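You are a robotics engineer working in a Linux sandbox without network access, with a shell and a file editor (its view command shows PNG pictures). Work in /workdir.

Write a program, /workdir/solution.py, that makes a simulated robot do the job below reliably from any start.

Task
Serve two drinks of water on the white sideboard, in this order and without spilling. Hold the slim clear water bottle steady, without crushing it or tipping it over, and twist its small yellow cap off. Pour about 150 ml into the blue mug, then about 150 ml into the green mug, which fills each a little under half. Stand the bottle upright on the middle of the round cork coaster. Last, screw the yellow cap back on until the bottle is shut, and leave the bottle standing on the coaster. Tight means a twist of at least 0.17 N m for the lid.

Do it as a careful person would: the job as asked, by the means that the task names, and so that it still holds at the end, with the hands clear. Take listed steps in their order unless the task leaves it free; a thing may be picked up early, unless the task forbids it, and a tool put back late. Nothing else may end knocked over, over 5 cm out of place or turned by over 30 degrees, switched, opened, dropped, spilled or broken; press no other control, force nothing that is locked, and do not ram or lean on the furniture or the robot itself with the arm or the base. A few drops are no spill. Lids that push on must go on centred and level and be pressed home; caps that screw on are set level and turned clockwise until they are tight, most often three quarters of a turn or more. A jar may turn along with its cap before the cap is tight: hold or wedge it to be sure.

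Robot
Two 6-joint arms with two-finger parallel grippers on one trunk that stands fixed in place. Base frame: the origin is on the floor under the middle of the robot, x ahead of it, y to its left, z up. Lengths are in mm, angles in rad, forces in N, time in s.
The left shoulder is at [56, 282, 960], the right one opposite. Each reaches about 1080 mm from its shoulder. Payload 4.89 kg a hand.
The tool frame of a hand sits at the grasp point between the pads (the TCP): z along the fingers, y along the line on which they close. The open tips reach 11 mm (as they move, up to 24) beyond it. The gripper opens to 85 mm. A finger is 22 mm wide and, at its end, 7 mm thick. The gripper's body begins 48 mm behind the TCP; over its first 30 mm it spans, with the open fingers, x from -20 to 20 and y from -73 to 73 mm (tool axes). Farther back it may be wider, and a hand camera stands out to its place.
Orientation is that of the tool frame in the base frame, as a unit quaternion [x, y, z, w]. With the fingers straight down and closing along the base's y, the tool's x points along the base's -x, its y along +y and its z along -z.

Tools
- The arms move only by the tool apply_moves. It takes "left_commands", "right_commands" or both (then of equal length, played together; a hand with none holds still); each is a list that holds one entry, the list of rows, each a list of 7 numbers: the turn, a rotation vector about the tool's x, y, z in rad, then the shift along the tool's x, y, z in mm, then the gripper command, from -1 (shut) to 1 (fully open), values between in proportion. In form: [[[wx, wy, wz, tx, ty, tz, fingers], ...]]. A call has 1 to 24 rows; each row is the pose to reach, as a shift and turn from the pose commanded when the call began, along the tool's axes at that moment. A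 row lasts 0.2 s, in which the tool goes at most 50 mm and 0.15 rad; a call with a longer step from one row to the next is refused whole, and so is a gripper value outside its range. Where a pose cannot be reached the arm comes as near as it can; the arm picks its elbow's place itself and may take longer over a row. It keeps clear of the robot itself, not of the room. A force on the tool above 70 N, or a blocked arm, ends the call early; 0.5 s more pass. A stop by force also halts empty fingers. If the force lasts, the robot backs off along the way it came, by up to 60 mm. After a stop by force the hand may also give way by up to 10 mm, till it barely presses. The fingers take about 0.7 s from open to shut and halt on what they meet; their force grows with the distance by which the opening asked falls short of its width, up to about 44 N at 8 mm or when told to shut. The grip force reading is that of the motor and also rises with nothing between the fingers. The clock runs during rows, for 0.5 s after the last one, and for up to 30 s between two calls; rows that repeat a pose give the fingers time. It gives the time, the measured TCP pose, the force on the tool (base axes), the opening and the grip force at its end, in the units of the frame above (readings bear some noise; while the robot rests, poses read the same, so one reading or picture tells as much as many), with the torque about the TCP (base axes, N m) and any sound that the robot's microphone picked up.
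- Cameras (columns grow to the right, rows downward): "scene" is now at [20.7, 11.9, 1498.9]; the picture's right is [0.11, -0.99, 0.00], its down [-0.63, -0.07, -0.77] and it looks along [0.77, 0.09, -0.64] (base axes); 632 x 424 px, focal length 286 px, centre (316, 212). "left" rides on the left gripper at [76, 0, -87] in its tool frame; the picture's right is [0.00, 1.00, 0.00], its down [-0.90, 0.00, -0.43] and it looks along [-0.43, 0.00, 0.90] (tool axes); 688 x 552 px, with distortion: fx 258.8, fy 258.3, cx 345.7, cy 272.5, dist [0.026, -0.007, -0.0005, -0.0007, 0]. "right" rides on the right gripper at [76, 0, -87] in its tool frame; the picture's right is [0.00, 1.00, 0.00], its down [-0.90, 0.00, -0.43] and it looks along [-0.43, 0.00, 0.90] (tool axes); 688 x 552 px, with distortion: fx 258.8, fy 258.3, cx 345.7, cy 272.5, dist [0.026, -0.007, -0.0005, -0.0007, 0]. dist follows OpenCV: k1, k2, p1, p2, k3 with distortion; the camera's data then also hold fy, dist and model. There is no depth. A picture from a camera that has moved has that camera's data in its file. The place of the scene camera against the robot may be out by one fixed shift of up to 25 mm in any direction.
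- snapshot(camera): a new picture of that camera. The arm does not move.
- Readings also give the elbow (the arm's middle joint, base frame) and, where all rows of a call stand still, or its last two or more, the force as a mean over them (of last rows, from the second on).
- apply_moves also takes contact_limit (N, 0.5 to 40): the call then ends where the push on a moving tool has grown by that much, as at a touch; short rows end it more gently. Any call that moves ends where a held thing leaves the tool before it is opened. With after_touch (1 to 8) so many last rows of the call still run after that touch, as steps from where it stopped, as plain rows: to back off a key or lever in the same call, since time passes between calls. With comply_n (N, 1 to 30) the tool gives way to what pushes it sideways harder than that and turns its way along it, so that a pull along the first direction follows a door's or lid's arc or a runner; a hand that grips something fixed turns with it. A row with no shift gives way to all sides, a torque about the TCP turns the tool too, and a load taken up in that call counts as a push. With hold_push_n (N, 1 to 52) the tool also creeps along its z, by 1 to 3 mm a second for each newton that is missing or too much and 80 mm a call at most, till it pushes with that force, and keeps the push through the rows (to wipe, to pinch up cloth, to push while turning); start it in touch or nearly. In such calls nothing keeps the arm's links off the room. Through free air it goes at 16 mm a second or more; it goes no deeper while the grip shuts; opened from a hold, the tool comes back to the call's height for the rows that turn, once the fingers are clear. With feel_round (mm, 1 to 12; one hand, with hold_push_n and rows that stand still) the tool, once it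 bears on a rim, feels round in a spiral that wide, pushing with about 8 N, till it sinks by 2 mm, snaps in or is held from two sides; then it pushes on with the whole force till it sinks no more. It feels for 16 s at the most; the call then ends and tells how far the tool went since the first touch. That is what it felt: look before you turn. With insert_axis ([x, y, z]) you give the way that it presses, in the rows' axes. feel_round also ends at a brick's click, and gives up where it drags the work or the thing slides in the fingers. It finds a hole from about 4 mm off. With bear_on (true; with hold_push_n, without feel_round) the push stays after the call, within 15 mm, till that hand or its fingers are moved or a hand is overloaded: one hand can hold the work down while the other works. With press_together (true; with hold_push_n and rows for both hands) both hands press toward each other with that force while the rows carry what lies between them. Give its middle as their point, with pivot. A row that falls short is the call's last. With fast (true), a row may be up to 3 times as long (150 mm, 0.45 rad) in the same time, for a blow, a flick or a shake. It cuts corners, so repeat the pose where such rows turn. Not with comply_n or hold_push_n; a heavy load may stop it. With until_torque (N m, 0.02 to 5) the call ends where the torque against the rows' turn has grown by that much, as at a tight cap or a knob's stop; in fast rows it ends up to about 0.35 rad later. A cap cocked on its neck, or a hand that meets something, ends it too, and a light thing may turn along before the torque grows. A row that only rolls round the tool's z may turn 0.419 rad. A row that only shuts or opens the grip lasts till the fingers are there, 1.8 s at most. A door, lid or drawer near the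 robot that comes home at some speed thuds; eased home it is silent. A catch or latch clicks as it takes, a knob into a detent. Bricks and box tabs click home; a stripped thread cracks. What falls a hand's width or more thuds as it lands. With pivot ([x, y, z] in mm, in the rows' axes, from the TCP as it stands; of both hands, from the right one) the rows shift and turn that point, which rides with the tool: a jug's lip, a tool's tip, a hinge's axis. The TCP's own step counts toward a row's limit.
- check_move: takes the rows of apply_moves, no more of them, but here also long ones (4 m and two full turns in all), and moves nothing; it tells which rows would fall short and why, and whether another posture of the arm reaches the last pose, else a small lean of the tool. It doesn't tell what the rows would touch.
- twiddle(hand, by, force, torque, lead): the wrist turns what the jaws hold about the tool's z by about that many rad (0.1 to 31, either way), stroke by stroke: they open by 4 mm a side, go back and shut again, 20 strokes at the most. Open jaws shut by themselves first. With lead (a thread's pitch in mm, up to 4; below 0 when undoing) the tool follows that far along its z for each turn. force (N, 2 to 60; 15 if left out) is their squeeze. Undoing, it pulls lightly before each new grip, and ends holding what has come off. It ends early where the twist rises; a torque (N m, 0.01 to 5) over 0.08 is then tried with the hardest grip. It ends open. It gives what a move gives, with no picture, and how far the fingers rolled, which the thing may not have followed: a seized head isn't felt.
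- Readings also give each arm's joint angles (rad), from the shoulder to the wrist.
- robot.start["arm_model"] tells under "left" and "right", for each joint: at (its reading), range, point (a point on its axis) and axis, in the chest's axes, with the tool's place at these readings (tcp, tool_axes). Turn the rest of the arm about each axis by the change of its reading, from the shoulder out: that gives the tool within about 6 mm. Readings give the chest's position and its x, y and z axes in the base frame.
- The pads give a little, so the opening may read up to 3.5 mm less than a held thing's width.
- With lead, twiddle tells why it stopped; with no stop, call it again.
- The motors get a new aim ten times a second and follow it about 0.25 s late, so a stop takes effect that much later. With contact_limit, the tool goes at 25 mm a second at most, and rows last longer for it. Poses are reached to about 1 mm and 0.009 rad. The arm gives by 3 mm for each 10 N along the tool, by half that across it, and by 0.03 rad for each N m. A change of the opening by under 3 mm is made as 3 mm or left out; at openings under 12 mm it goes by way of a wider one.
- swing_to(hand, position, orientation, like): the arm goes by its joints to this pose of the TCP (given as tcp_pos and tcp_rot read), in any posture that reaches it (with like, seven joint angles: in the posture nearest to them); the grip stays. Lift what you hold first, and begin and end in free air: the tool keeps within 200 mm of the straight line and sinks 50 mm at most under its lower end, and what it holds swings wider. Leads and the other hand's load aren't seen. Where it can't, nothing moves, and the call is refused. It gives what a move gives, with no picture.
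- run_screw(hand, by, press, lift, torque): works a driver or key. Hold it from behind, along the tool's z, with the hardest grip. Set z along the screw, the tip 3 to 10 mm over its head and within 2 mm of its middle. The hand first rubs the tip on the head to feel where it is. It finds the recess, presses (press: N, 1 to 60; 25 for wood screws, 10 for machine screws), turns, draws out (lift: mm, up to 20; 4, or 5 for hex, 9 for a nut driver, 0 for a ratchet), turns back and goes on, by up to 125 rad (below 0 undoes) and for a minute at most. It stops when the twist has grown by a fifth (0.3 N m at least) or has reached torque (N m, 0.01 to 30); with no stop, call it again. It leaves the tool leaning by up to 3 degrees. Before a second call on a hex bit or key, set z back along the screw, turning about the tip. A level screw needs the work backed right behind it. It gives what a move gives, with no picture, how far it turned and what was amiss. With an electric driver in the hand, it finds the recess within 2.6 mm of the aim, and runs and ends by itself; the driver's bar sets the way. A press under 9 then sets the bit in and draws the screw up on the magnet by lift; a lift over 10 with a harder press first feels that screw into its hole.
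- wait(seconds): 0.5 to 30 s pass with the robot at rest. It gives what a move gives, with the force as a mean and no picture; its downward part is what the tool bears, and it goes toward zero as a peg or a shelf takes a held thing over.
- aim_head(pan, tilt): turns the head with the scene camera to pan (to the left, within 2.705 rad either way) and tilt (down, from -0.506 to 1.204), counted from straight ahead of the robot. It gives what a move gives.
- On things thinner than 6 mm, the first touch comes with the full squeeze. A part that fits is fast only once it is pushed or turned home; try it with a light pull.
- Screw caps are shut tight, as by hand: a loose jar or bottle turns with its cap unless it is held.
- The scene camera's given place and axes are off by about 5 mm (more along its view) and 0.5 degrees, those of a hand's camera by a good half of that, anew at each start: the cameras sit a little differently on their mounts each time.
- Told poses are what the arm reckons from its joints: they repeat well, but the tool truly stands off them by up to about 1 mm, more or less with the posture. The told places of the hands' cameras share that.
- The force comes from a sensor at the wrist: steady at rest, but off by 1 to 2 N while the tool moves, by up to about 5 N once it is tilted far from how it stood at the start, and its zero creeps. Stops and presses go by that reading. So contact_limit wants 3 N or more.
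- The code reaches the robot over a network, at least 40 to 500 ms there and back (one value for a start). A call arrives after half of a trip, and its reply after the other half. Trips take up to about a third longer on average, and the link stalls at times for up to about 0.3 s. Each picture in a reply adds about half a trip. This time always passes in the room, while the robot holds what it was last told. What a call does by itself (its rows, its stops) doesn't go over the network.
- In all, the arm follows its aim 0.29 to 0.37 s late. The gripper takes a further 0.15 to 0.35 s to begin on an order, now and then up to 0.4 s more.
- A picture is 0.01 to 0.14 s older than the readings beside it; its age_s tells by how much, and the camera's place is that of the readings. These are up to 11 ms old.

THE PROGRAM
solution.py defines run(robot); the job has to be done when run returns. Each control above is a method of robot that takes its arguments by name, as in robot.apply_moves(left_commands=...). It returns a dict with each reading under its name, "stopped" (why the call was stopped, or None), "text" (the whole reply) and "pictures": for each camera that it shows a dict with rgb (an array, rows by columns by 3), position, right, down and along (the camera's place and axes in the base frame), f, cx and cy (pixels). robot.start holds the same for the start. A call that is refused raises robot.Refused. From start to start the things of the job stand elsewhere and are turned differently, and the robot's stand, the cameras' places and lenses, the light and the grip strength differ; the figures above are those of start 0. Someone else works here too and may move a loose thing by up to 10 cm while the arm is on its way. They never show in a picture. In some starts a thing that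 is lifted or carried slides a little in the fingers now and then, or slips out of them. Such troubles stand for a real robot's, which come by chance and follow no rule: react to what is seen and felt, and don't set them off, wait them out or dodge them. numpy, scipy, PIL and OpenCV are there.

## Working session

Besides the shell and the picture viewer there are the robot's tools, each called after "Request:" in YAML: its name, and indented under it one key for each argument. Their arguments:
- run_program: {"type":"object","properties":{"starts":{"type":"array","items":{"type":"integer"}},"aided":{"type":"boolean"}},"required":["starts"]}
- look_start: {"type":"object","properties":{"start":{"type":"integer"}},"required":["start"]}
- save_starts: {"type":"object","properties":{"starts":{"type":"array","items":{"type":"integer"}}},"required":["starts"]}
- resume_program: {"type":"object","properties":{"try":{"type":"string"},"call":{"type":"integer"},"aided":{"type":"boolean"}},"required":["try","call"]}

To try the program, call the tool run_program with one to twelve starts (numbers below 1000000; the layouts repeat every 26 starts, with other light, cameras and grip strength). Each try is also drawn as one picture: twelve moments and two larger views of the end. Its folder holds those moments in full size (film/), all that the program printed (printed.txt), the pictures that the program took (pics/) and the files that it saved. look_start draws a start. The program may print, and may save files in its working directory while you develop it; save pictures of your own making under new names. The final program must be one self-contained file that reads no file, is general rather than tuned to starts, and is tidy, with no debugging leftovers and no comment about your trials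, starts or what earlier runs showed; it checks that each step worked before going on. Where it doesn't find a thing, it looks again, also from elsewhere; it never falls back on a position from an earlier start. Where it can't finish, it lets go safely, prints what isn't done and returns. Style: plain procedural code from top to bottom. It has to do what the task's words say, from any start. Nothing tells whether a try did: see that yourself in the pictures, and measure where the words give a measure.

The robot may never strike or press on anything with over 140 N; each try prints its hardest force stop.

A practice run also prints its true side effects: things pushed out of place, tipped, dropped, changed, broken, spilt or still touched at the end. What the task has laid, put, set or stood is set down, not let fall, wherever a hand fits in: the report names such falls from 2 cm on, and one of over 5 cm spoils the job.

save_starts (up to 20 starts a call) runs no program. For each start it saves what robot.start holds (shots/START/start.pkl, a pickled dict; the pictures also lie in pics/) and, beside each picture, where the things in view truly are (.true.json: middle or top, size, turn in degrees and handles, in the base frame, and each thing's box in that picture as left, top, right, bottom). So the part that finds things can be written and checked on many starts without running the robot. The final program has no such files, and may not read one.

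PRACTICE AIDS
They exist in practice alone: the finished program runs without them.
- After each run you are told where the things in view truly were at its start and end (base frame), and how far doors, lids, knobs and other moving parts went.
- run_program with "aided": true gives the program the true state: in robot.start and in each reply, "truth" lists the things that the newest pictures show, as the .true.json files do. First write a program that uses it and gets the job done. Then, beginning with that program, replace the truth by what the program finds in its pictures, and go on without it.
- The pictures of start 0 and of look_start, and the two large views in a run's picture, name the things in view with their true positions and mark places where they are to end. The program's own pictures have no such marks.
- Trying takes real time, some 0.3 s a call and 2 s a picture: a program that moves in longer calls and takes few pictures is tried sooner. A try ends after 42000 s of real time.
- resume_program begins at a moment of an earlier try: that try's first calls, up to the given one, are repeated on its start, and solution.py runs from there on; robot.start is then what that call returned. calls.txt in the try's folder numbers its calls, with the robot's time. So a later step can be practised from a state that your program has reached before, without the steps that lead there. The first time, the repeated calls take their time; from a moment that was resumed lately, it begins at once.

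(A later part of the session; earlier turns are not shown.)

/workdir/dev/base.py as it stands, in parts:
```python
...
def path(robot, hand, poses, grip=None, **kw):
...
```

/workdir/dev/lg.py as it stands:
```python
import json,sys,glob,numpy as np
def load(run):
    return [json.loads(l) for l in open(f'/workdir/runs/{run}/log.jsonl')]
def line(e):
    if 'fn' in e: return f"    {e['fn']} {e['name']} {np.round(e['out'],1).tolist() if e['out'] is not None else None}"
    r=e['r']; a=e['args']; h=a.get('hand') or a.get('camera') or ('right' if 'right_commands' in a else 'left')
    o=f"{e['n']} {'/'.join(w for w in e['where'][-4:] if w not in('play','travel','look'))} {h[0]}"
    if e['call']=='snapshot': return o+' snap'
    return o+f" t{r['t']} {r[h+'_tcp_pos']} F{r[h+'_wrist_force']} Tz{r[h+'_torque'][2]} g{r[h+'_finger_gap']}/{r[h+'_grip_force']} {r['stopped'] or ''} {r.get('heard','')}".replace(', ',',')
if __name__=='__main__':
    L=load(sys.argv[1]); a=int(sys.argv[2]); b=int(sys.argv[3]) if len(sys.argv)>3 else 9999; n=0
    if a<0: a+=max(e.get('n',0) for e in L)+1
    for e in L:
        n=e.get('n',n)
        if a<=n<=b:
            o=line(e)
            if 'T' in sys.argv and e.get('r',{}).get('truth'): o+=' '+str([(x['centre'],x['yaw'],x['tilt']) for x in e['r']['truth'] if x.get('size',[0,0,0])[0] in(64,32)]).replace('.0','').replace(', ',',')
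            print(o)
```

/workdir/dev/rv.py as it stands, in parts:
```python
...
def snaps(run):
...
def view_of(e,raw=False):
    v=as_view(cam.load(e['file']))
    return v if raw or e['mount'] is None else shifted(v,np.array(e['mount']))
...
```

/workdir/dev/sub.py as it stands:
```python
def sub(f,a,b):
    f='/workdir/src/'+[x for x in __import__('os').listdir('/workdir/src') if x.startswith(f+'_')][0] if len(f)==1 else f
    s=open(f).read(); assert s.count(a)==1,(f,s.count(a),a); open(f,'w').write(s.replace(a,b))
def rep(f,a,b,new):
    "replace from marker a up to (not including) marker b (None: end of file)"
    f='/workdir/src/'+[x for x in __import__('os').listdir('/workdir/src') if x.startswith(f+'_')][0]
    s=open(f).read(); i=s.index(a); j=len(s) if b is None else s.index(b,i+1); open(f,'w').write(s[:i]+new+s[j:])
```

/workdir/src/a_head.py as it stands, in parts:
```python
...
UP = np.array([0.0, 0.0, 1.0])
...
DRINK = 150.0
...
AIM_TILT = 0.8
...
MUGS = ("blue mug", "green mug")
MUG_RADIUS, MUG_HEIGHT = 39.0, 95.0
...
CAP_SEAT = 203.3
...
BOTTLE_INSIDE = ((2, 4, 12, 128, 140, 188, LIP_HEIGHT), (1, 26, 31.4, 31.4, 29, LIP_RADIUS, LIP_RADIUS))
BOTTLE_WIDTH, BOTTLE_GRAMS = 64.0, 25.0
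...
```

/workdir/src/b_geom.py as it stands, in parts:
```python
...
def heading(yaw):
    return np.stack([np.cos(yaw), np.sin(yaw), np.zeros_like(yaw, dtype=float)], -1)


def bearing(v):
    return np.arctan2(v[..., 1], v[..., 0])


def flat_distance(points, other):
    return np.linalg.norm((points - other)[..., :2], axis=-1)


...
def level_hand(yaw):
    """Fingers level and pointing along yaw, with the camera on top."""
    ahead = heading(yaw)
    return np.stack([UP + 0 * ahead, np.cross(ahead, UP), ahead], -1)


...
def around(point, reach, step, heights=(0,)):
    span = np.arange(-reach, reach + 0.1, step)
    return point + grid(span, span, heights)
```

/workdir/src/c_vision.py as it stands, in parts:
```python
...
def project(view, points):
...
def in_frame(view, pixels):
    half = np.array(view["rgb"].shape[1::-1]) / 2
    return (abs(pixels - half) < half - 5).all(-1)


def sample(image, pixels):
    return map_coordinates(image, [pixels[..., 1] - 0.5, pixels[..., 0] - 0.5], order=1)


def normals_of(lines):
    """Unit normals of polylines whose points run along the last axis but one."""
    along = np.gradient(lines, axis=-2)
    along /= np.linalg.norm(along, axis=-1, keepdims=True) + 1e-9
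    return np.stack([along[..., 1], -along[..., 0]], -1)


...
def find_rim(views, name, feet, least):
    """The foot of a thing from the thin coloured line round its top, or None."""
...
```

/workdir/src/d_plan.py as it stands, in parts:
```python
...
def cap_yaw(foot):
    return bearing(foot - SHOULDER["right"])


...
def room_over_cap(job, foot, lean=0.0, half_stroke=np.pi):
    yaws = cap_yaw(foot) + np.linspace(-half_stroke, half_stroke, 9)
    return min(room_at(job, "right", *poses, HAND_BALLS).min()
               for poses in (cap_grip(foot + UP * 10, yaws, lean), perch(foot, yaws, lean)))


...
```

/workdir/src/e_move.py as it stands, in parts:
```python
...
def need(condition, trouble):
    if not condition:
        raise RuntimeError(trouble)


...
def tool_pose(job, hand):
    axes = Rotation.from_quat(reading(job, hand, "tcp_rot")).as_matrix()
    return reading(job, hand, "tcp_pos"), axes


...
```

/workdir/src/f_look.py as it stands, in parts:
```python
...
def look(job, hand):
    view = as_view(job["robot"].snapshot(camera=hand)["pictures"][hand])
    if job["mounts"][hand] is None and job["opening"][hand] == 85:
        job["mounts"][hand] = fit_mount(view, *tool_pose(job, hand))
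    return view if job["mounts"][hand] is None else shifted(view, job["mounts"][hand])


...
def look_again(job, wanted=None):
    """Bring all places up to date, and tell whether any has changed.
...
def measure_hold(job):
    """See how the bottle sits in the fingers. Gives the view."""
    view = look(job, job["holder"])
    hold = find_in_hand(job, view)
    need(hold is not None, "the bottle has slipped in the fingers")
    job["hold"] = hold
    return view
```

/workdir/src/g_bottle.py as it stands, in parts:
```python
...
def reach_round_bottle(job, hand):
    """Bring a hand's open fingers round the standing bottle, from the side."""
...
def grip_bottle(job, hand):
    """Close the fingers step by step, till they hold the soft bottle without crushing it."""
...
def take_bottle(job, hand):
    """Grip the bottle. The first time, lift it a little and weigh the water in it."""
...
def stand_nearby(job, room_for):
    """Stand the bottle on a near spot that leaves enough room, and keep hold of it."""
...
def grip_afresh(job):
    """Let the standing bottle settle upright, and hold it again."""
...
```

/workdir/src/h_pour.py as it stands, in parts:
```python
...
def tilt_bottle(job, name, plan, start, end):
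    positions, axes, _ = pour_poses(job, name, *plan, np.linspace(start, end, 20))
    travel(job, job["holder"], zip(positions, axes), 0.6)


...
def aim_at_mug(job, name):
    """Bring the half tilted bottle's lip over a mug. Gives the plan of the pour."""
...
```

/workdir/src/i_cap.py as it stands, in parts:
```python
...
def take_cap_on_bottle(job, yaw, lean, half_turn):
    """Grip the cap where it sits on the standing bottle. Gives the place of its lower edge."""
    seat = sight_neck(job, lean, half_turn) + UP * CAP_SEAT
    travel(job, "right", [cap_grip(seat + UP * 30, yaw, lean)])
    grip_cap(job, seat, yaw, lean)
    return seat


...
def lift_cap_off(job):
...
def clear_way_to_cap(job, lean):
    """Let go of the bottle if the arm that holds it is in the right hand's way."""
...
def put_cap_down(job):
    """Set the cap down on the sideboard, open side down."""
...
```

View /tmp/m.png

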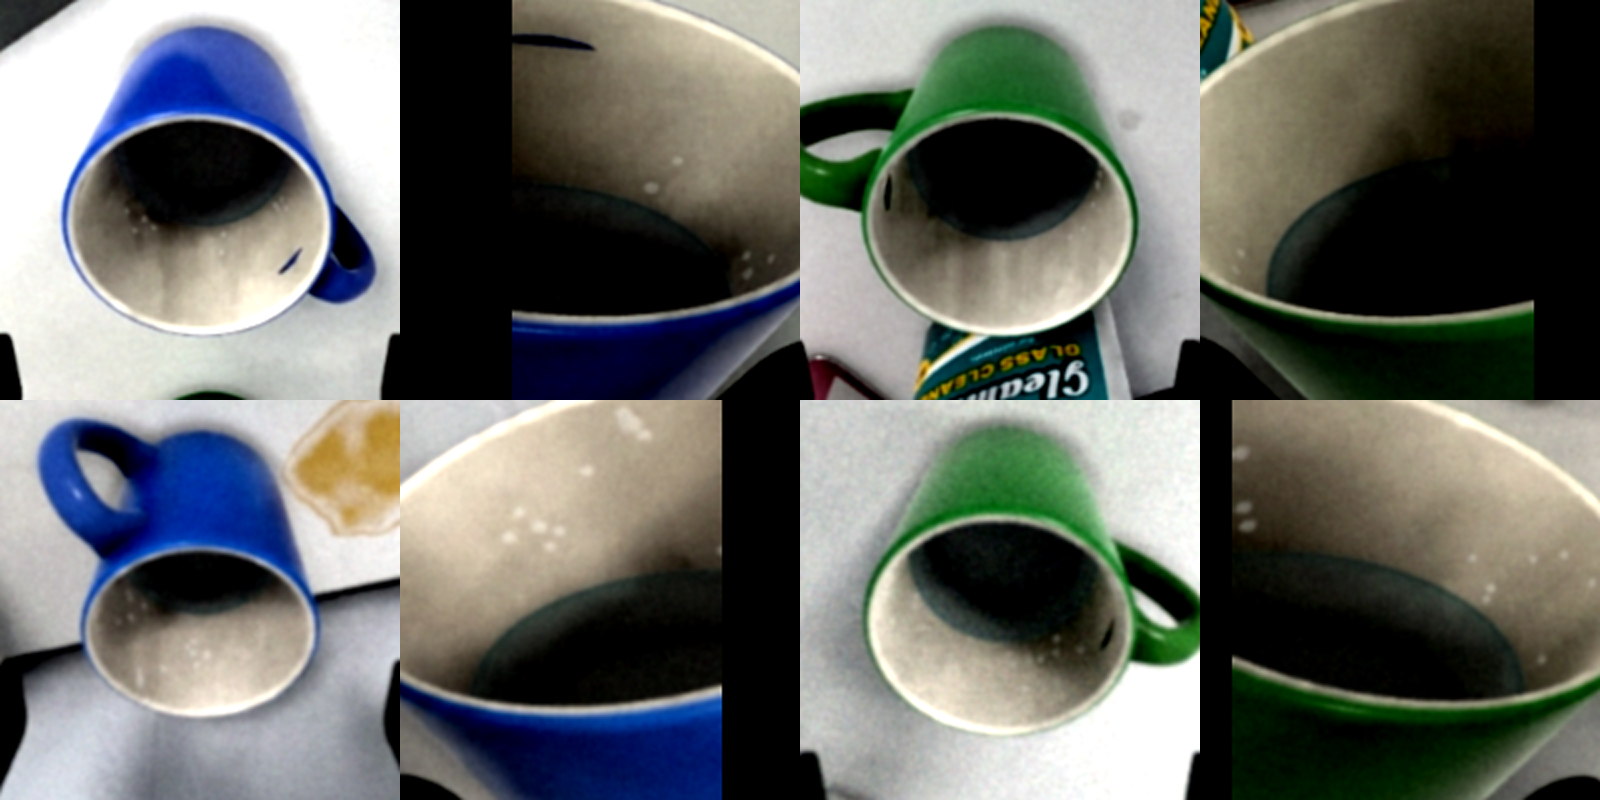

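```bash
cd /workdir; dev/l 024_start156 186 206 | cut -c1-210 | head -40; echo; dev/l 024_start133 176 222 | cut -c1-210 | head -80
```

```text
186 close_bottle/sight_neck/views_from_above r snap
187 views_from_above r t351.5 [746.9,-41.5,1103.8] F[-0.2,-0.6,0.4] Tz-0.01 g50.5/0.1  
188 views_from_above r t352.8 [745.9,-41.6,1105.2] F[-0.2,-0.8,0.6] Tz-0.02 g50.5/0.1  
189 close_bottle/sight_neck/views_from_above r snap
190 hop r t359.1 [758.3,-226.7,1103.2] F[0.4,-0.7,0.6] Tz-0.02 g50.5/0.1  
191 hop r t361.2 [759.3,-226.3,895.5] F[-0.2,-0.4,0.7] Tz0.0 g50.5/0.1  
192 set_cap_on/pick_cap_up/views_from_above r snap
193 views_from_above r t364.5 [754.6,-213.3,895.5] F[0.1,-0.7,0.2] Tz-0.01 g50.5/0.1  
194 set_cap_on/pick_cap_up/views_from_above r snap
    find ['cap'] [745.6, -223.0, 816.5]
195 pick_cap_up r t367.2 [745.0,-223.7,870.8] F[0.0,-0.7,0.4] Tz0.02 g50.5/0.1  
196 settle r t368.9 [745.4,-222.4,840.8] F[-0.4,-0.8,0.6] Tz0.0 g50.5/0.0  
197 pick_cap_up/grip_cap/set_fingers r t370.8 [745.4,-222.3,840.8] F[0.0,-0.6,0.7] Tz0.01 g36.3/0.1  
198 pick_cap_up/grip_cap/set_fingers r t372.9 [745.4,-222.3,840.9] F[-0.3,-0.5,0.4] Tz0.02 g31.4/24.4  
199 set_cap_on/pick_cap_up/cap_in_fingers r snap
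    find ['cap'] [744.8, -222.3, 816.5]
200 hop r t379.2 [738.5,-46.7,1149.4] F[-0.3,-1.1,0.6] Tz-0.01 g31.4/23.9  
201 hop r t380.5 [745.3,-41.3,1104.6] F[-0.6,-0.5,0.3] Tz-0.01 g31.4/23.4  
202 close_bottle/set_cap_on/cap_in_fingers r snap
    find ['cap'] None
    plan_twist [] [0.0, 1.5]
    free_spot [] [746.4, -223.2, 816.0]
203 hop r t386.7 [746.1,-222.5,900.4] F[-0.4,-0.5,0.5] Tz0.0 g31.4/23.9  
204 hop r t388.0 [745.4,-223.7,856.1] F[-0.8,-0.5,0.6] Tz-0.01 g31.4/23.9  
205 free_cap_hand/put_cap_down/lower_to_touch r t392.7 [746.1,-223.8,838.9] F[-0.7,-0.5,0.9] Tz-0.02 g31.4/22.9 STOP 19  force 
206 put_cap_down/let_go_of_cap/set_fingers r t394.8 [746.1,-223.8,838.9] F[-0.7,-0.5,0.4] Tz-0.02 g50.2/0.0  

176 stand_on_coaster/grip_afresh/centre_on_bottle l snap
    find ['open bottle'] [669.5, -292.1, 826.7]
177 centre_on_bottle l t293.9 [668.6,-291.9,939.4] F[-0.7,-3.5,2.8] Tz0.35 g85.1/0.1  
178 grip_afresh/grip_bottle/set_fingers l t295.7 [668.5,-291.9,939.4] F[-0.4,-3.0,2.3] Tz0.28 g66.4/0.1  
179 grip_afresh/grip_bottle/set_fingers l t297.4 [668.5,-291.8,939.5] F[-1.0,-3.3,2.8] Tz0.39 g59.1/5.6  
180 grip_afresh/grip_bottle/set_fingers l t299.1 [668.5,-291.8,939.5] F[-0.8,-3.0,2.1] Tz0.35 g57.1/13.3  
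181 grip_afresh/grip_bottle/measure_hold l snap
    find ['open bottle'] [-1.0, -0.6, -112.9]
    plan_twist [] [0.0, 1.5]
182 work_through/close_bottle/look_again l snap
183 work_through/close_bottle/look_again r snap
    find ['green mug'] None
    find ['green mug'] None
    find ['coaster'] [667.9, -290.4, 820.9]
    find ['cap'] None
    find ['cap'] None
    find ['blue mug'] None
    find ['blue mug'] None
184 hop r t302.4 [767.7,-621.3,1190.8] F[0.0,0.0,-0.5] Tz0.01 g85.1/0.1  
185 close_bottle/look_again/search_from_above r snap
186 hop r t305.2 [790.5,-622.2,1191.2] F[1.2,0.4,0.0] Tz0.01 g85.1/0.0  
187 close_bottle/look_again/search_from_above r snap
188 hop r t307.6 [579.5,-622.1,1240.4] F[1.1,-1.3,0.3] Tz0.1 g85.1/0.0  
    find ['cap'] None
    find ['cap'] None
189 free_bottle_hand/release_bottle/set_fingers l t309.4 [668.5,-291.8,939.5] F[-0.3,-3.3,2.2] Tz0.3 g85.1/0.1  
190 release_bottle l t311.3 [624.2,-239.9,938.8] F[0.1,-3.6,2.2] Tz0.27 g85.1/0.0  
191 free_bottle_hand/release_bottle l snap
192 hop l t316.3 [638.8,330.0,1241.7] F[-0.3,-4.3,1.3] Tz0.55 g85.1/0.0  
193 work_through/free_bottle_hand/release_bottle/rest l t320.0 [579.8,270.4,1241.5] F[0.6,-1.3,0.3] Tz0.03 g85.1/0.1  
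    plan_twist [] [0.0, 1.5]
194 work_through/close_bottle/look_again l snap
195 work_through/close_bottle/look_again r snap
    find ['green mug'] [773.9, -135.1, 820.9]
    find ['coaster'] [668.9, -290.6, 820.9]
    find ['cap'] [816.9, -9.4, 820.9]
    find ['blue mug'] [906.1, 96.6, 820.9]
196 hop l t322.1 [579.7,319.9,1240.3] F[1.2,-1.4,1.2] Tz0.03 g85.1/0.1  
197 hop l t323.6 [580.8,270.3,1240.3] F[0.9,-1.0,-0.2] Tz0.01 g85.1/0.1  
198 hop r t328.1 [673.4,-306.3,1110.4] F[0.7,0.7,0.4] Tz-0.01 g50.4/0.1  
199 close_bottle/sight_neck/views_from_above r snap
200 views_from_above r t333.7 [669.5,-277.6,1109.4] F[1.5,0.5,0.0] Tz0.01 g50.4/0.0  
201 views_from_above r t334.8 [667.0,-277.6,1109.2] F[1.3,1.0,0.2] Tz-0.01 g50.4/0.1  
202 close_bottle/sight_neck/views_from_above r snap
203 hop l t336.6 [579.6,320.0,1241.1] F[-0.2,-1.4,0.3] Tz0.07 g85.1/0.0  
204 hop r t341.9 [831.7,-8.1,900.9] F[0.1,0.6,0.4] Tz0.02 g50.4/0.0  
205 set_cap_on/pick_cap_up/views_from_above r snap
206 views_from_above r t344.7 [825.5,2.9,900.2] F[1.1,-0.2,-0.6] Tz-0.01 g50.4/0.0  
207 set_cap_on/pick_cap_up/views_from_above r snap
    find ['cap'] [816.3, -9.0, 822.1]
208 pick_cap_up r t346.9 [816.4,-9.5,877.2] F[0.4,0.2,0.8] Tz0.0 g50.4/0.0  
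209 settle r t348.4 [815.9,-8.4,846.4] F[1.0,0.5,0.6] Tz0.01 g50.4/0.1  
210 settle r t349.8 [816.2,-9.5,846.7] F[0.4,0.1,0.4] Tz0.01 g50.4/0.0  
211 pick_cap_up/grip_cap/set_fingers r t351.5 [816.2,-9.4,846.7] F[0.6,0.6,0.3] Tz-0.01 g36.4/0.1  
212 pick_cap_up/grip_cap/set_fingers r t353.2 [816.2,-9.4,846.8] F[0.8,0.5,0.3] Tz0.01 g31.1/20.0  
213 set_cap_on/pick_cap_up/cap_in_fingers r snap
    find ['cap'] [816.1, -8.8, 822.1]
214 hop r t358.3 [667.4,-277.4,1109.0] F[0.6,1.0,1.0] Tz-0.01 g31.1/20.0  
215 close_bottle/set_cap_on/cap_in_fingers r snap
    find ['cap'] [667.3, -276.3, 1084.5]
```

```bash
cd /workdir && dev/l 024_start133 216 262 | cut -c1-210 | head -60; cat > /tmp/v.py <<'EOF'
exec(open('/workdir/dev/rv.py').read())
T=[]
for run,ns in (('024_start156',(199,202)),('024_start133',(213,215))):
  for e in snaps(run):
    if e['n'] in ns: T.append(cv2.resize(np.array(Image.open(e['file']).convert('RGB'))[230:430,245:445],(400,400),interpolation=cv2.INTER_CUBIC))
Image.fromarray(np.hstack(T)).save('/tmp/m.png')
EOF
python3 /tmp/v.py | head
```

```text
216 set_cap_on r t360.1 [669.3,-291.3,1068.4] F[0.7,0.8,0.6] Tz0.01 g31.1/20.2  
217 settle r t361.4 [668.1,-291.2,1068.7] F[1.0,0.3,0.7] Tz-0.01 g31.1/20.3  
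218 close_bottle/set_cap_on/lower_to_touch r t363.4 [668.1,-290.4,1065.6] F[0.9,0.1,1.1] Tz0.01 g31.1/20.1 STOP 7  force 
219 close_bottle/set_cap_on/press_down r t365.8 [668.8,-290.4,1065.2] F[0.6,0.2,8.7] Tz0.0 g31.1/20.5  
220 close_bottle/set_cap_on/press_down r t382.7 [666.2,-289.9,1065.5] F[1.6,-0.5,7.5] Tz-0.02 g31.1/20.5  
    plan_twist [] [0.0, 1.5]
    free_spot [] [611.9, -443.1, 820.9]
221 hop l t387.6 [580.4,270.1,1240.7] F[0.4,-0.7,-0.1] Tz0.01 g85.1/0.1  
222 hop r t393.1 [613.1,-443.4,984.7] F[1.7,0.8,0.8] Tz0.01 g31.1/19.8  
223 hop r t394.6 [612.0,-443.3,861.3] F[0.9,0.3,1.2] Tz0.0 g31.1/20.3  
224 free_cap_hand/put_cap_down/lower_to_touch r t398.5 [612.2,-443.2,846.5] F[1.0,0.8,1.1] Tz0.0 g31.1/20.2 STOP 16  force 
225 put_cap_down/let_go_of_cap/set_fingers r t400.2 [612.3,-443.2,846.6] F[0.9,0.8,0.6] Tz0.0 g50.7/0.1  
226 let_go_of_cap r t401.7 [611.8,-443.1,871.5] F[1.0,0.6,-0.3] Tz-0.01 g50.7/0.0  
227 hop r t405.2 [578.0,-270.2,1241.3] F[0.0,-0.7,-0.1] Tz0.06 g85.1/0.2  
    plan_twist [] [0.0, 1.5]
228 work_through/close_bottle/look_again l snap
229 work_through/close_bottle/look_again r snap
    find ['green mug'] [774.2, -135.1, 820.9]
    find ['coaster'] [669.0, -290.8, 820.9]
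    find ['cap'] [612.3, -443.8, 820.9]
    find ['blue mug'] [905.4, 97.6, 820.9]
230 hop r t409.7 [674.5,-305.0,1108.3] F[0.3,0.7,0.6] Tz0.0 g50.4/0.1  
231 close_bottle/sight_neck/views_from_above r snap
232 views_from_above r t415.3 [669.0,-277.7,1109.9] F[1.6,0.9,0.4] Tz-0.01 g50.4/0.1  
233 views_from_above r t416.5 [667.9,-277.1,1109.6] F[0.7,0.9,-0.5] Tz-0.02 g50.4/0.0  
234 close_bottle/sight_neck/views_from_above r snap
235 hop r t422.2 [625.1,-451.8,1110.2] F[0.3,0.6,1.2] Tz-0.01 g50.4/0.0  
236 hop r t424.1 [625.3,-452.4,899.8] F[0.7,0.1,0.3] Tz-0.01 g50.4/0.0  
237 set_cap_on/pick_cap_up/views_from_above r snap
238 views_from_above r t426.9 [626.2,-437.1,901.1] F[0.7,0.2,-0.1] Tz-0.01 g50.4/0.1  
239 set_cap_on/pick_cap_up/views_from_above r snap
    find ['cap'] [612.4, -442.7, 822.3]
240 pick_cap_up r t429.1 [611.9,-442.5,876.9] F[1.4,0.8,0.1] Tz-0.01 g50.4/0.0  
241 settle r t430.7 [612.5,-442.6,846.5] F[0.2,0.7,0.5] Tz0.0 g50.4/0.1  
242 pick_cap_up/grip_cap/set_fingers r t432.4 [612.6,-442.5,846.5] F[0.1,0.7,0.5] Tz0.01 g36.4/0.0  
243 pick_cap_up/grip_cap/set_fingers r t434.3 [612.6,-442.5,846.6] F[0.0,0.6,0.7] Tz0.01 g31.1/20.4  
244 set_cap_on/pick_cap_up/cap_in_fingers r snap
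    find ['cap'] [612.3, -442.2, 822.3]
245 hop r t440.0 [666.6,-277.1,1154.6] F[0.7,-1.2,0.3] Tz-0.01 g31.1/20.7  
246 hop r t441.1 [665.2,-275.8,1109.9] F[0.8,0.8,0.4] Tz-0.02 g31.1/20.0  
247 close_bottle/set_cap_on/cap_in_fingers r snap
    find ['cap'] [664.9, -275.6, 1085.4]
248 set_cap_on r t442.8 [668.2,-290.6,1068.0] F[0.7,0.5,0.8] Tz0.0 g31.1/20.0  
249 settle r t444.1 [667.0,-290.7,1068.4] F[0.8,0.9,0.4] Tz-0.03 g31.1/20.9  
250 close_bottle/set_cap_on/lower_to_touch r t447.9 [667.2,-290.1,1059.2] F[0.6,0.1,1.2] Tz0.02 g31.1/20.5 STOP 16  force 
251 close_bottle/set_cap_on/press_down r t450.2 [667.3,-290.0,1059.0] F[0.3,0.0,6.7] Tz0.01 g31.1/20.7  
252 close_bottle/screw_cap_down/set_fingers r t451.6 [667.7,-289.9,1059.0] F[0.3,0.2,8.4] Tz0.01 g31.1/34.3  
253 screw_cap_down/twist/press_down r t457.1 [667.5,-290.7,1056.9] F[1.7,1.0,28.8] Tz0.03 g31.1/33.8  
254 work_through/close_bottle/screw_cap_down r t458.0 [667.3,-291.2,1057.2] F[1.6,1.3,11.2] Tz0.0 g31.1/34.0  
255 close_bottle/screw_cap_down/set_fingers r t460.1 [667.1,-291.3,1057.3] F[1.1,0.6,0.1] Tz-0.04 g42.3/0.0  
256 screw_cap_down r t465.6 [668.3,-289.5,1052.3] F[1.4,0.6,-0.1] Tz-0.01 g42.3/0.1  
257 screw_cap_down r t466.8 [668.3,-289.6,1057.4] F[0.6,0.9,-0.9] Tz-0.02 g42.3/0.0  
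258 settle r t468.1 [667.4,-290.9,1058.3] F[0.4,1.0,-0.4] Tz-0.02 g42.3/0.1  
259 screw_cap_down/grip_cap/set_fingers r t469.8 [667.5,-290.8,1058.3] F[0.7,0.9,-0.5] Tz-0.02 g36.4/0.0  
260 screw_cap_down/grip_cap/set_fingers r t472.2 [667.5,-290.9,1058.4] F[0.5,1.0,-0.6] Tz-0.02 g31.1/34.1  
261 screw_cap_down/twist/press_down r t475.9 [668.6,-289.5,1057.2] F[1.0,0.7,2.4] Tz-0.04 g31.1/34.6 STOP 15  torque grew
262 screw_cap_down/twist/press_down r t477.5 [668.4,-289.2,1057.1] F[0.4,0.7,3.3] Tz-0.05 g31.1/34.1 STOP 5  torque grew
```

View /tmp/m.png

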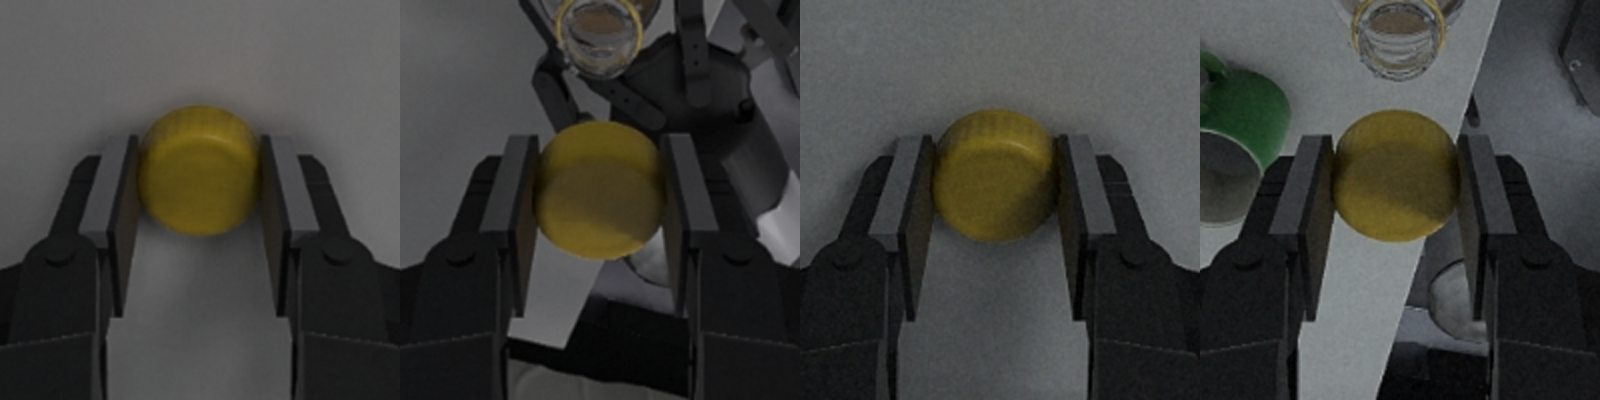

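```bash
cd /workdir && cp -r src /tmp/src_024 && cat > /tmp/e.py <<'EOF'
import sys; sys.path.insert(0,'dev')
from sub import sub,rep
sub('c','''def find_sideboard(views, height):''','''def find_water_line(view, middles, radii, half_arc):
    """Which of several level circles bounds bluish water, and how clearly (1 at best)."""
    angles = bearing(middles[0] - view["position"]) + np.linspace(-half_arc, half_arc, 90)
    pixels = project(view, middles[:, None] + np.multiply.outer(radii, heading(angles)))
    step = 2 * normals_of(pixels)
    tint = np.log((view["rgb"][..., 2] + 0.02) / (view["rgb"][..., 0] + 0.02))
    rise = sample(tint, pixels + step) - sample(tint, pixels - step)
    contrast = (np.tanh(rise / 0.05) * in_frame(view, pixels)).mean(1)
    return contrast.argmax(), contrast.max()


def find_sideboard(views, height):''')
sub('f','''    job["hold"] = hold
    return view
''','''    job["hold"] = hold
    return view


def water_in_bottle(job, view):
    """How clearly the water's level shows in the upright held bottle, and the amount."""
    position, axes = tool_pose(job, job["holder"])
    heights = np.arange(0.125, 185, 0.25)
    radii = np.interp(heights, *BOTTLE_INSIDE)
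    amounts = np.cumsum(np.pi * radii ** 2) / 4000
    enough = amounts > 2 * DRINK
    ring = job["hold"] + [CAP_SEAT, 0, 0]
    middles = position + np.outer((heights + job["hold"][0]) / ring[0], axes @ ring)
    best, contrast = find_water_line(view, middles[enough], radii[enough] - 1, np.pi)
    return contrast, amounts[enough][best]


def water_in_mug(view, foot):
    """The amount of water in a mug, from its level on the far wall, or None."""
    heights = np.arange(MUG_FLOOR, MUG_HEIGHT - 10, 0.25)
    best, contrast = find_water_line(view, foot + np.outer(heights, UP), MUG_INSIDE, 0.7)
    return (heights[best] - MUG_FLOOR) * np.pi * MUG_INSIDE ** 2 / 1000 if contrast > 0.3 else None
''')
sub('a','''MUG_RADIUS, MUG_HEIGHT = 39.0, 95.0
''','''MUG_RADIUS, MUG_HEIGHT = 39.0, 95.0
MUG_INSIDE, MUG_FLOOR = 34.9, 7.0
''')
EOF
python3 /tmp/e.py; cat > dev/g4.py <<'EOF'
exec(open('/workdir/dev/rv.py').read())
for run in sys.argv[1:]:
  try: S=snaps(run)
  except Exception as x: continue
  L=load(run); o=run[4:]
  for e in S:
    i=[k for k,x in enumerate(L) if x.get('n')==e['n']][0]
    if e['where'][-3:-1]==['grip_bottle','measure_hold'] and not any(e['job']['served'].values()) and L[i+1].get('out'):
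        job=dict(holder=e['hand'],now=e['now'],hold=np.array(L[i+1]['out'])@level_hand(0.)); o+=' B%.2f:%.0f'%water_in_bottle(job,view_of(e))
    if e['where'][-3:-1]==['aim_at_mug','measure_hold'] or 'gauge_mug' in e['where']:
        v=view_of(e); name=min(MUGS,key=lambda m:flat_distance(np.array(e['job']['places'][m]),v['position']))
        foot=np.array(e['job']['places'][name])
        if 'gauge_mug' not in e['where']:
            foot=find_rim([v],name,around(foot,14,.5),.25)
            if foot is None: continue
        h=np.arange(MUG_FLOOR,85,.25); b,c=find_water_line(v,foot+np.outer(h,UP),MUG_INSIDE,.7)
        a=bearing(foot-v['position'])+np.linspace(-.7,.7,90); fr=in_frame(v,project(v,foot+UP*46+35*heading(a))).mean(); d=v['position']-foot
        o+=' |%s %s %.2f@%.0f fr%.2f c%.0f/%.0f'%('G' if 'gauge_mug' in e['where'] else 'e',name[0],c,(h[b]-MUG_FLOOR)*3.827,fr,np.hypot(*d[:2]),d[2])
  print(o)
EOF
python3 dev/g4.py $(ls runs | grep -E '^(016|017|020|021|024)') 2>&1 | cut -c1-220 | head -40
```

```text
start53
start54 B0.77:413 B0.82:412 |e g 0.87@163 fr1.00 c172/185 |e b 0.25@48 fr0.97 c94/191 |G b 0.25@38 fr0.84 c87/198 |e g 0.30@15 fr0.87 c88/199 |G g 0.27@15 fr0.82 c82/203
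start56 B0.82:413 B0.91:413 |e b 1.00@213 fr1.00 c226/187 |e b 0.21@5 fr0.83 c93/206 |G b 0.10@166 fr0.79 c93/206 |e g 0.20@21 fr0.94 c92/192 |G g 0.12@141 fr0.90 c92/193
start58 B0.69:412 B0.67:411 |e b 1.00@254 fr1.00 c394/189 |e b 0.29@288 fr0.98 c94/196 |G b 0.27@293 fr0.91 c93/195 |e g 0.06@214 fr1.00 c95/194 |G g 0.08@87 fr0.88 c92/196
start64 B0.66:413 B0.79:413 |e b 0.38@0 fr0.90 c94/194 |G b 0.25@0 fr0.83 c86/203 |e g 0.20@26 fr0.90 c85/200 |G g 0.29@17 fr0.90 c84/201
start69 B0.77:412 B0.95:412 |e g 0.88@187 fr1.00 c197/185 |e b 0.17@8 fr0.80 c95/195 |G b 0.20@55 fr0.79 c96/195 |e g 0.27@3 fr0.93 c93/201 |G g 0.17@46 fr0.89 c93/201
start75 B0.89:412 B0.83:411 |e b 0.58@166 fr1.00 c183/185 |e b 0.12@141 fr0.82 c91/192 |G b 0.09@17 fr0.80 c93/192 |e g 0.16@13 fr0.90 c94/192 |G g 0.13@13 fr0.83 c92/194
start77 B0.79:413 B0.83:413 |e b 0.25@291 fr0.88 c98/195 |G b 0.27@297 fr0.93 c98/196
start101 B0.86:411 B0.70:411 |e b 0.58@178 fr1.00 c188/190 |e b 0.30@70 fr1.00 c99/193 |G b 0.17@2 fr1.00 c98/194 |e g 0.22@9 fr1.00 c99/195 |G g 0.22@13 fr1.00 c99/196
start103 B0.80:413 B0.74:413 |e b 0.09@128 fr1.00 c99/193 |G b 0.10@134 fr1.00 c98/195 |e b 0.23@116 fr0.30 c150/191 |e g 0.20@7 fr1.00 c94/194 |G g 0.36@10 fr1.00 c93/195
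start109 B0.73:412 B0.77:412 |e b 0.41@125 fr0.67 c156/188 |e b 0.22@62 fr0.87 c100/196 |G b 0.20@56 fr0.88 c100/197 |e g 0.15@40 fr1.00 c97/190 |G g 0.18@8 fr1.00 c93/197
start111 B0.72:413 B0.83:411 |e g 0.31@49 fr0.53 c148/188 |e b 0.14@37 fr1.00 c96/192 |G b 0.14@47 fr0.87 c89/198 |e g 0.21@282 fr0.94 c88/198 |G g 0.21@284 fr0.91 c86/202
start112 B0.84:412 B0.92:413 |e b 0.11@41 fr1.00 c98/194 |G b 0.16@44 fr1.00 c97/195 |e b 0.48@215 fr1.00 c129/202 |e g 0.07@145 fr1.00 c100/198 |G g 0.07@147 fr0.98 c96/198
start113 B0.69:413 B0.56:414 |e b 0.10@133 fr0.79 c96/187 |G b 0.13@25 fr0.84 c96/190 |e g 0.12@8 fr0.81 c95/187 |G g 0.13@33 fr0.82 c96/189
start79 B0.81:411 B0.59:412 |e b 0.21@289 fr0.97 c95/197 |G b 0.22@289 fr0.93 c96/196 |e g 0.10@49 fr0.96 c94/191 |G g 0.17@34 fr0.97 c92/194
start90 B0.69:413 B0.69:413 |e b 0.16@41 fr0.87 c91/196 |G b 0.09@44 fr0.82 c93/195 |e g 0.10@31 fr0.91 c91/192 |G g 0.12@35 fr0.93 c91/193
start103 B0.82:413 B0.65:413 |e b 0.08@210 fr0.96 c94/199 |G b 0.12@138 fr0.94 c94/200 |e g 0.07@24 fr1.00 c97/193 |G g 0.33@10 fr1.00 c96/193
start111 B0.71:411 B0.83:410 |e b 0.19@37 fr0.97 c94/196 |G b 0.10@33 fr0.84 c87/201 |e g 0.04@152 fr0.81 c91/195 |G g 0.09@22 fr0.91 c93/195
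start39 B0.69:413 B0.78:411 |e b 0.30@291 fr0.91 c94/196 |G b 0.29@289 fr0.93 c87/203 |e g 0.09@151 fr0.89 c94/195 |G g 0.11@289 fr0.90 c93/195
start48 B0.92:413 B0.93:414 B0.72:411 |e b 0.28@288 fr1.00 c104/192 |G b 0.25@289 fr1.00 c103/192 |e g 0.23@107 fr1.00 c102/206 |G g 0.22@63 fr1.00 c101/206
start109 B0.74:411 B0.66:411 |e b 0.28@24 fr0.87 c98/196 |G b 0.23@22 fr0.91 c101/195 |e g 0.16@136 fr1.00 c96/190 |G g 0.26@3 fr1.00 c99/190
start111 B0.66:412 B0.82:411
start130 B0.65:411 B0.79:411 |e b 0.57@6 fr1.00 c100/187 |G b 0.57@9 fr0.94 c98/189 |e g 0.60@3 fr1.00 c97/189 |G g 0.61@11 fr0.97 c97/190
start90 B0.70:413 B0.45:413 |e b 0.14@36 fr0.86 c89/197 |G b 0.20@14 fr0.83 c93/197 |e g 0.09@218 fr0.91 c90/194 |G g 0.16@40 fr0.94 c90/194
start133 B0.63:412 B0.72:412 |e b 0.06@244 fr0.90 c93/207 |G b 0.85@186 fr0.81 c92/207 |e g 0.07@112 fr0.90 c92/195 |G g 0.89@129 fr0.93 c92/193
start140 B0.64:413 B0.62:412 |e b 0.20@60 fr0.59 c101/190 |G b 0.89@133 fr0.92 c97/185 |e g 0.17@24 fr1.00 c96/189 |G g 0.98@151 fr1.00 c98/184
start156 B0.81:411 B0.79:413 |e b 0.15@46 fr1.00 c93/187 |G b 0.97@176 fr0.94 c92/194 |e g 0.28@63 fr0.94 c92/196 |G g 0.87@140 fr0.89 c91/198
start157 B0.91:412 B0.87:411 |e b 0.23@289 fr0.88 c97/195 |G b 0.78@104 fr0.83 c96/195 |e g 0.19@22 fr1.00 c97/188 |G g 0.97@144 fr0.98 c93/189
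```

```bash
cd /workdir && cat > /tmp/e.py <<'EOF'
import sys; sys.path.insert(0,'dev')
from sub import sub,rep
sub('c','''    contrast = (np.tanh(rise / 0.05) * in_frame(view, pixels)).mean(1)
    return contrast.argmax(), contrast.max()''','''    shown = in_frame(view, pixels)
    contrast = (np.tanh(rise / 0.05) * shown).sum(1) / np.maximum(shown.sum(1), 45)
    return contrast.argmax(), contrast.max()''')
rep('f','def water_in_bottle',None,'''def water_in_bottle(job):
    """The amount of water in the upright held bottle, from its level, or None."""
    view = measure_hold(job)
    position, axes = tool_pose(job, job["holder"])
    heights = np.arange(0.125, 185, 0.25)
    radii = np.interp(heights, *BOTTLE_INSIDE)
    amounts = np.cumsum(np.pi * radii ** 2) / 4000
    enough = amounts > 2 * DRINK
    neck = job["hold"] + [CAP_SEAT, 0, 0]
    middles = position + np.outer((heights + job["hold"][0]) / neck[0], axes @ neck)
    best, contrast = find_water_line(view, middles[enough], radii[enough] - 1, np.pi)
    return amounts[enough][best] if contrast > 0.45 else None


def water_in_mug(job, name):
    """The amount of water in the mug under the bottle, from its level on the far wall, or None."""
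    amounts = np.arange(30.0, 280.0)
    heights = MUG_FLOOR + 1000 * amounts / (np.pi * MUG_INSIDE ** 2)
    middles = job["places"][name] + np.outer(heights, UP)
    best, contrast = find_water_line(look(job, job["holder"]), middles, MUG_INSIDE, 0.7)
    return amounts[best] if contrast > 0.65 else None
''')
rep('e','''

def load_on''',None,'')
sub('a','BOTTLE_WIDTH, BOTTLE_GRAMS = 64.0, 25.0','BOTTLE_WIDTH = 64.0')
sub('a','DRINK = 150.0\n','DRINK, DRINK_SLACK = 150.0, 20.0\n')
rep('g','def take_bottle','def slide','''def take_bottle(job, hand):
    reach_round_bottle(job, hand)
    grip_bottle(job, hand)


''')
rep('i','def open_bottle','def cap_in_fingers','''def hold_for_opening(job):
    """Hold the bottle with the left hand, where its water shows and the right one gets at its cap."""
    take_bottle(job, "left")
    foot = job["places"]["shut bottle"]
    rise = UP * (foot - job["corner"])
    job["corner"] = job["corner"] + rise
    for name in (*MUGS, "coaster"):
        job["places"][name] = job["places"][name] + rise
    job["water"] = water_in_bottle(job)
    away = 0 if job["water"] else 80
    if away or room_over_cap(job, foot + UP * CAP_SEAT) < 20:
        stand_nearby(job, lambda spot: min(room_over_cap(job, spot + UP * CAP_SEAT),
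                                           flat_distance(spot, foot) - away))
        grip_afresh(job)
        job["water"] = job["water"] or water_in_bottle(job)
    need(job["water"], "the water in the bottle is not to be seen")


def open_bottle(job):
    """Twist the cap off the held bottle and put it down."""
    if job["bottle"] == "open bottle":
        look_again(job, "cap")
        return
    if job["holder"] is None:
        hold_for_opening(job)
    take_cap_on_bottle(job, cap_yaw(job["places"]["shut bottle"]), 0.0, 1.5)
    job["now"] = job["robot"].twiddle(hand="right", by=-12, force=25, lead=-3)
    need("come off" in (job["now"]["stopped"] or ""), "the cap didn't come off")
    lift_cap_off(job)
    put_cap_down(job)


''')
sub('i','''        look_again(job, "cap")
        need("cap" in job["seen"], "the cap is not to be seen")
''','''        clear_way_to_cap(job, lean)
        look_again(job, "cap")
        need("cap" in job["seen"], "the cap is not to be seen")
''')
rep('h','''    job["water"] = left
''',None,'''    need(not stopped, f"the pour was stopped: {stopped}")
    job["water"] = left
    job["served"][name] += amount
    tilt_bottle(job, name, plan, tilts[-1], AIM_TILT)


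def gauge_mug(job, name, plan):
    """See how much the mug holds, if need be with the camera tilted farther over it."""
    amount = water_in_mug(job, name)
    if amount is None:
        tilt_bottle(job, name, plan, AIM_TILT, AIM_TILT + 0.2)
        amount = water_in_mug(job, name)
        tilt_bottle(job, name, plan, AIM_TILT + 0.2, AIM_TILT)
    if amount is None:
        print(f"The level in the {name} is not to be seen; going by the bottle's tilt.")
    else:
        job["served"][name] = amount


def pour(job, name):
    """Pour a drink, and top it up if the mug shows that it is short."""
    plan = aim_at_mug(job, name)
    while (missing := DRINK - job["served"][name]) > DRINK_SLACK:
        need(job["water"] > DRINK_SLACK, "the bottle is empty")
        tip_out(job, name, plan, missing)
        gauge_mug(job, name, plan)
    print(f"The {name} holds about {job['served'][name]:.0f} ml.")
    tilt_bottle(job, name, plan, AIM_TILT, 0)
''')
EOF
python3 /tmp/e.py; cat > dev/o_dry.py <<'EOF'


def tip_out(job, name, plan, amount):
    tilt_bottle(job, name, plan, AIM_TILT, AIM_TILT + 0.15)
    job["water"] -= amount
    job["served"][name] += amount
    tilt_bottle(job, name, plan, AIM_TILT + 0.15, AIM_TILT)
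def gauge_mug(job, name, plan): pass
EOF
cat dev/tp.py; cat dev/build.sh; tail -5 src/e_move.py
```

```text
# offline planner test: tp.py [nrandom]  (26 layouts; with n: random shifts of one thing by 100 mm / mixing)
import glob,pickle,time,copy,sys
exec(''.join(open(f).read() for f in sorted(glob.glob('src/*.py'))))
np.set_printoptions(precision=0,suppress=True,linewidth=200)
W=pickle.load(open('dev/worlds.pkl','rb'))
POSE=[None]
def tool_pose(job,hand): return POSE[0]
def route(job,p,a):
    r=plan_route(job,p,a); P,A=(np.array(x) for x in zip(*r)); POSE[0]=(p,a)
    return '[h%d r%d]'%(P[3,2]-job['corner'][2]-112+.5,room_at(job,job['holder'],P,A,laden_balls(job['hold'])).min())
def stand(job,rf):
    h=job['holder']; f=lambda foot: min(plan_side_grip(job,h,foot)[1],rf(foot))
    sp=free_spot(job,POSE[0][0],f); y,r=plan_side_grip(job,h,sp)
    return sp,f' spot{sp[:2]} r{f(sp):.0f}'+route(job,sp+UP*132,level_hand(y))
def over(job):
    h=OTHER[job['holder']]; sp,o=stand(job,lambda f:plan_side_grip(job,h,f)[1]); job['holder']=h
    POSE[0]=(sp+UP*112,level_hand(plan_side_grip(job,h,sp)[0])); return ' OVER'+o
def test(sw):
    s,w=sw; t0=time.time()
    job={'corner':w['corner'],'board axes':w['axes'],'places':dict(w['things']),'handles':w['handles'],'holder':'left','hold':np.array([-112.,0,0]),'water':420}
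    job['clutter']=[c for c in w['clutter'] if c[1]>-760]+tea_corner(job)
    b=job['places'].pop('shut bottle'); y,r=plan_side_grip(job,'left',b); o=f'{s} grip r{r:.0f}'
    try:
        need(r>1,'no grip')
        POSE[0]=(b+UP*126,level_hand(y))
        sp,t=stand(job,lambda foot:room_over_cap(job,foot+UP*CAP_SEAT)); o+=t; job['places']['open bottle']=sp
        t1=time.time(); c=job['places']['cap']=plan_cap_spot(job); co=job['places']['coaster']
        j2=with_bottle_at(job,sp,co); j2['places']={k:v for k,v in job['places'].items() if k!='cap'}; o+=f' cap{c[:2]} r{room_over_cap(j2,c,0.,.5):.0f} arms {room_between_arms(job,c,sp,0.):.0f} {room_between_arms(job,c,co,plan_twist(job,co+UP*209)[0]):.0f} t{time.time()-t1:.0f}'
        for n in MUGS:
            pl=plan_pour(job,n)
            if pl is None: o+=over(job); pl=plan_pour(job,n)
            P,A,L=pour_poses(job,n,*pl,[0,tilt_for(job['water'],0),tilt_for(job['water']-150,36)])
            o+=f' | {L[1:]}'+route(job,P[0],A[0]); job['water']-=150
        c=co+UP*6
        if plan_side_grip(job,job['holder'],c)[1]<5: o+=over(job)
        y,r=plan_side_grip(job,job['holder'],c); o+=f' | co r{r:.0f}'+route(job,c+UP*132,level_hand(y))
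        o+=str(plan_twist(job,c+UP*CAP_SEAT)[0])
    except Exception as e: o+=' FAIL '+repr(e)
    return o
if __name__=='__main__':
    from multiprocessing import Pool
    for o in Pool(4).map(test,list(W.items())): print(o)
cd /workdir; cat src/*.py > solution.py; for o in "$@"; do cat dev/o_$o.py >> solution.py; done; python3 -c "import ast;ast.parse(open('solution.py').read())"; wc -l solution.py

def lower_to_touch(job, hand, depth, force):
    position, axes = tool_pose(job, hand)
    poses = [(position - UP * down, axes) for down in np.linspace(0, depth, 25)[1:]]
    need(play(job, hand, poses, contact_limit=force), f"the {hand} hand felt nothing under its load")
```

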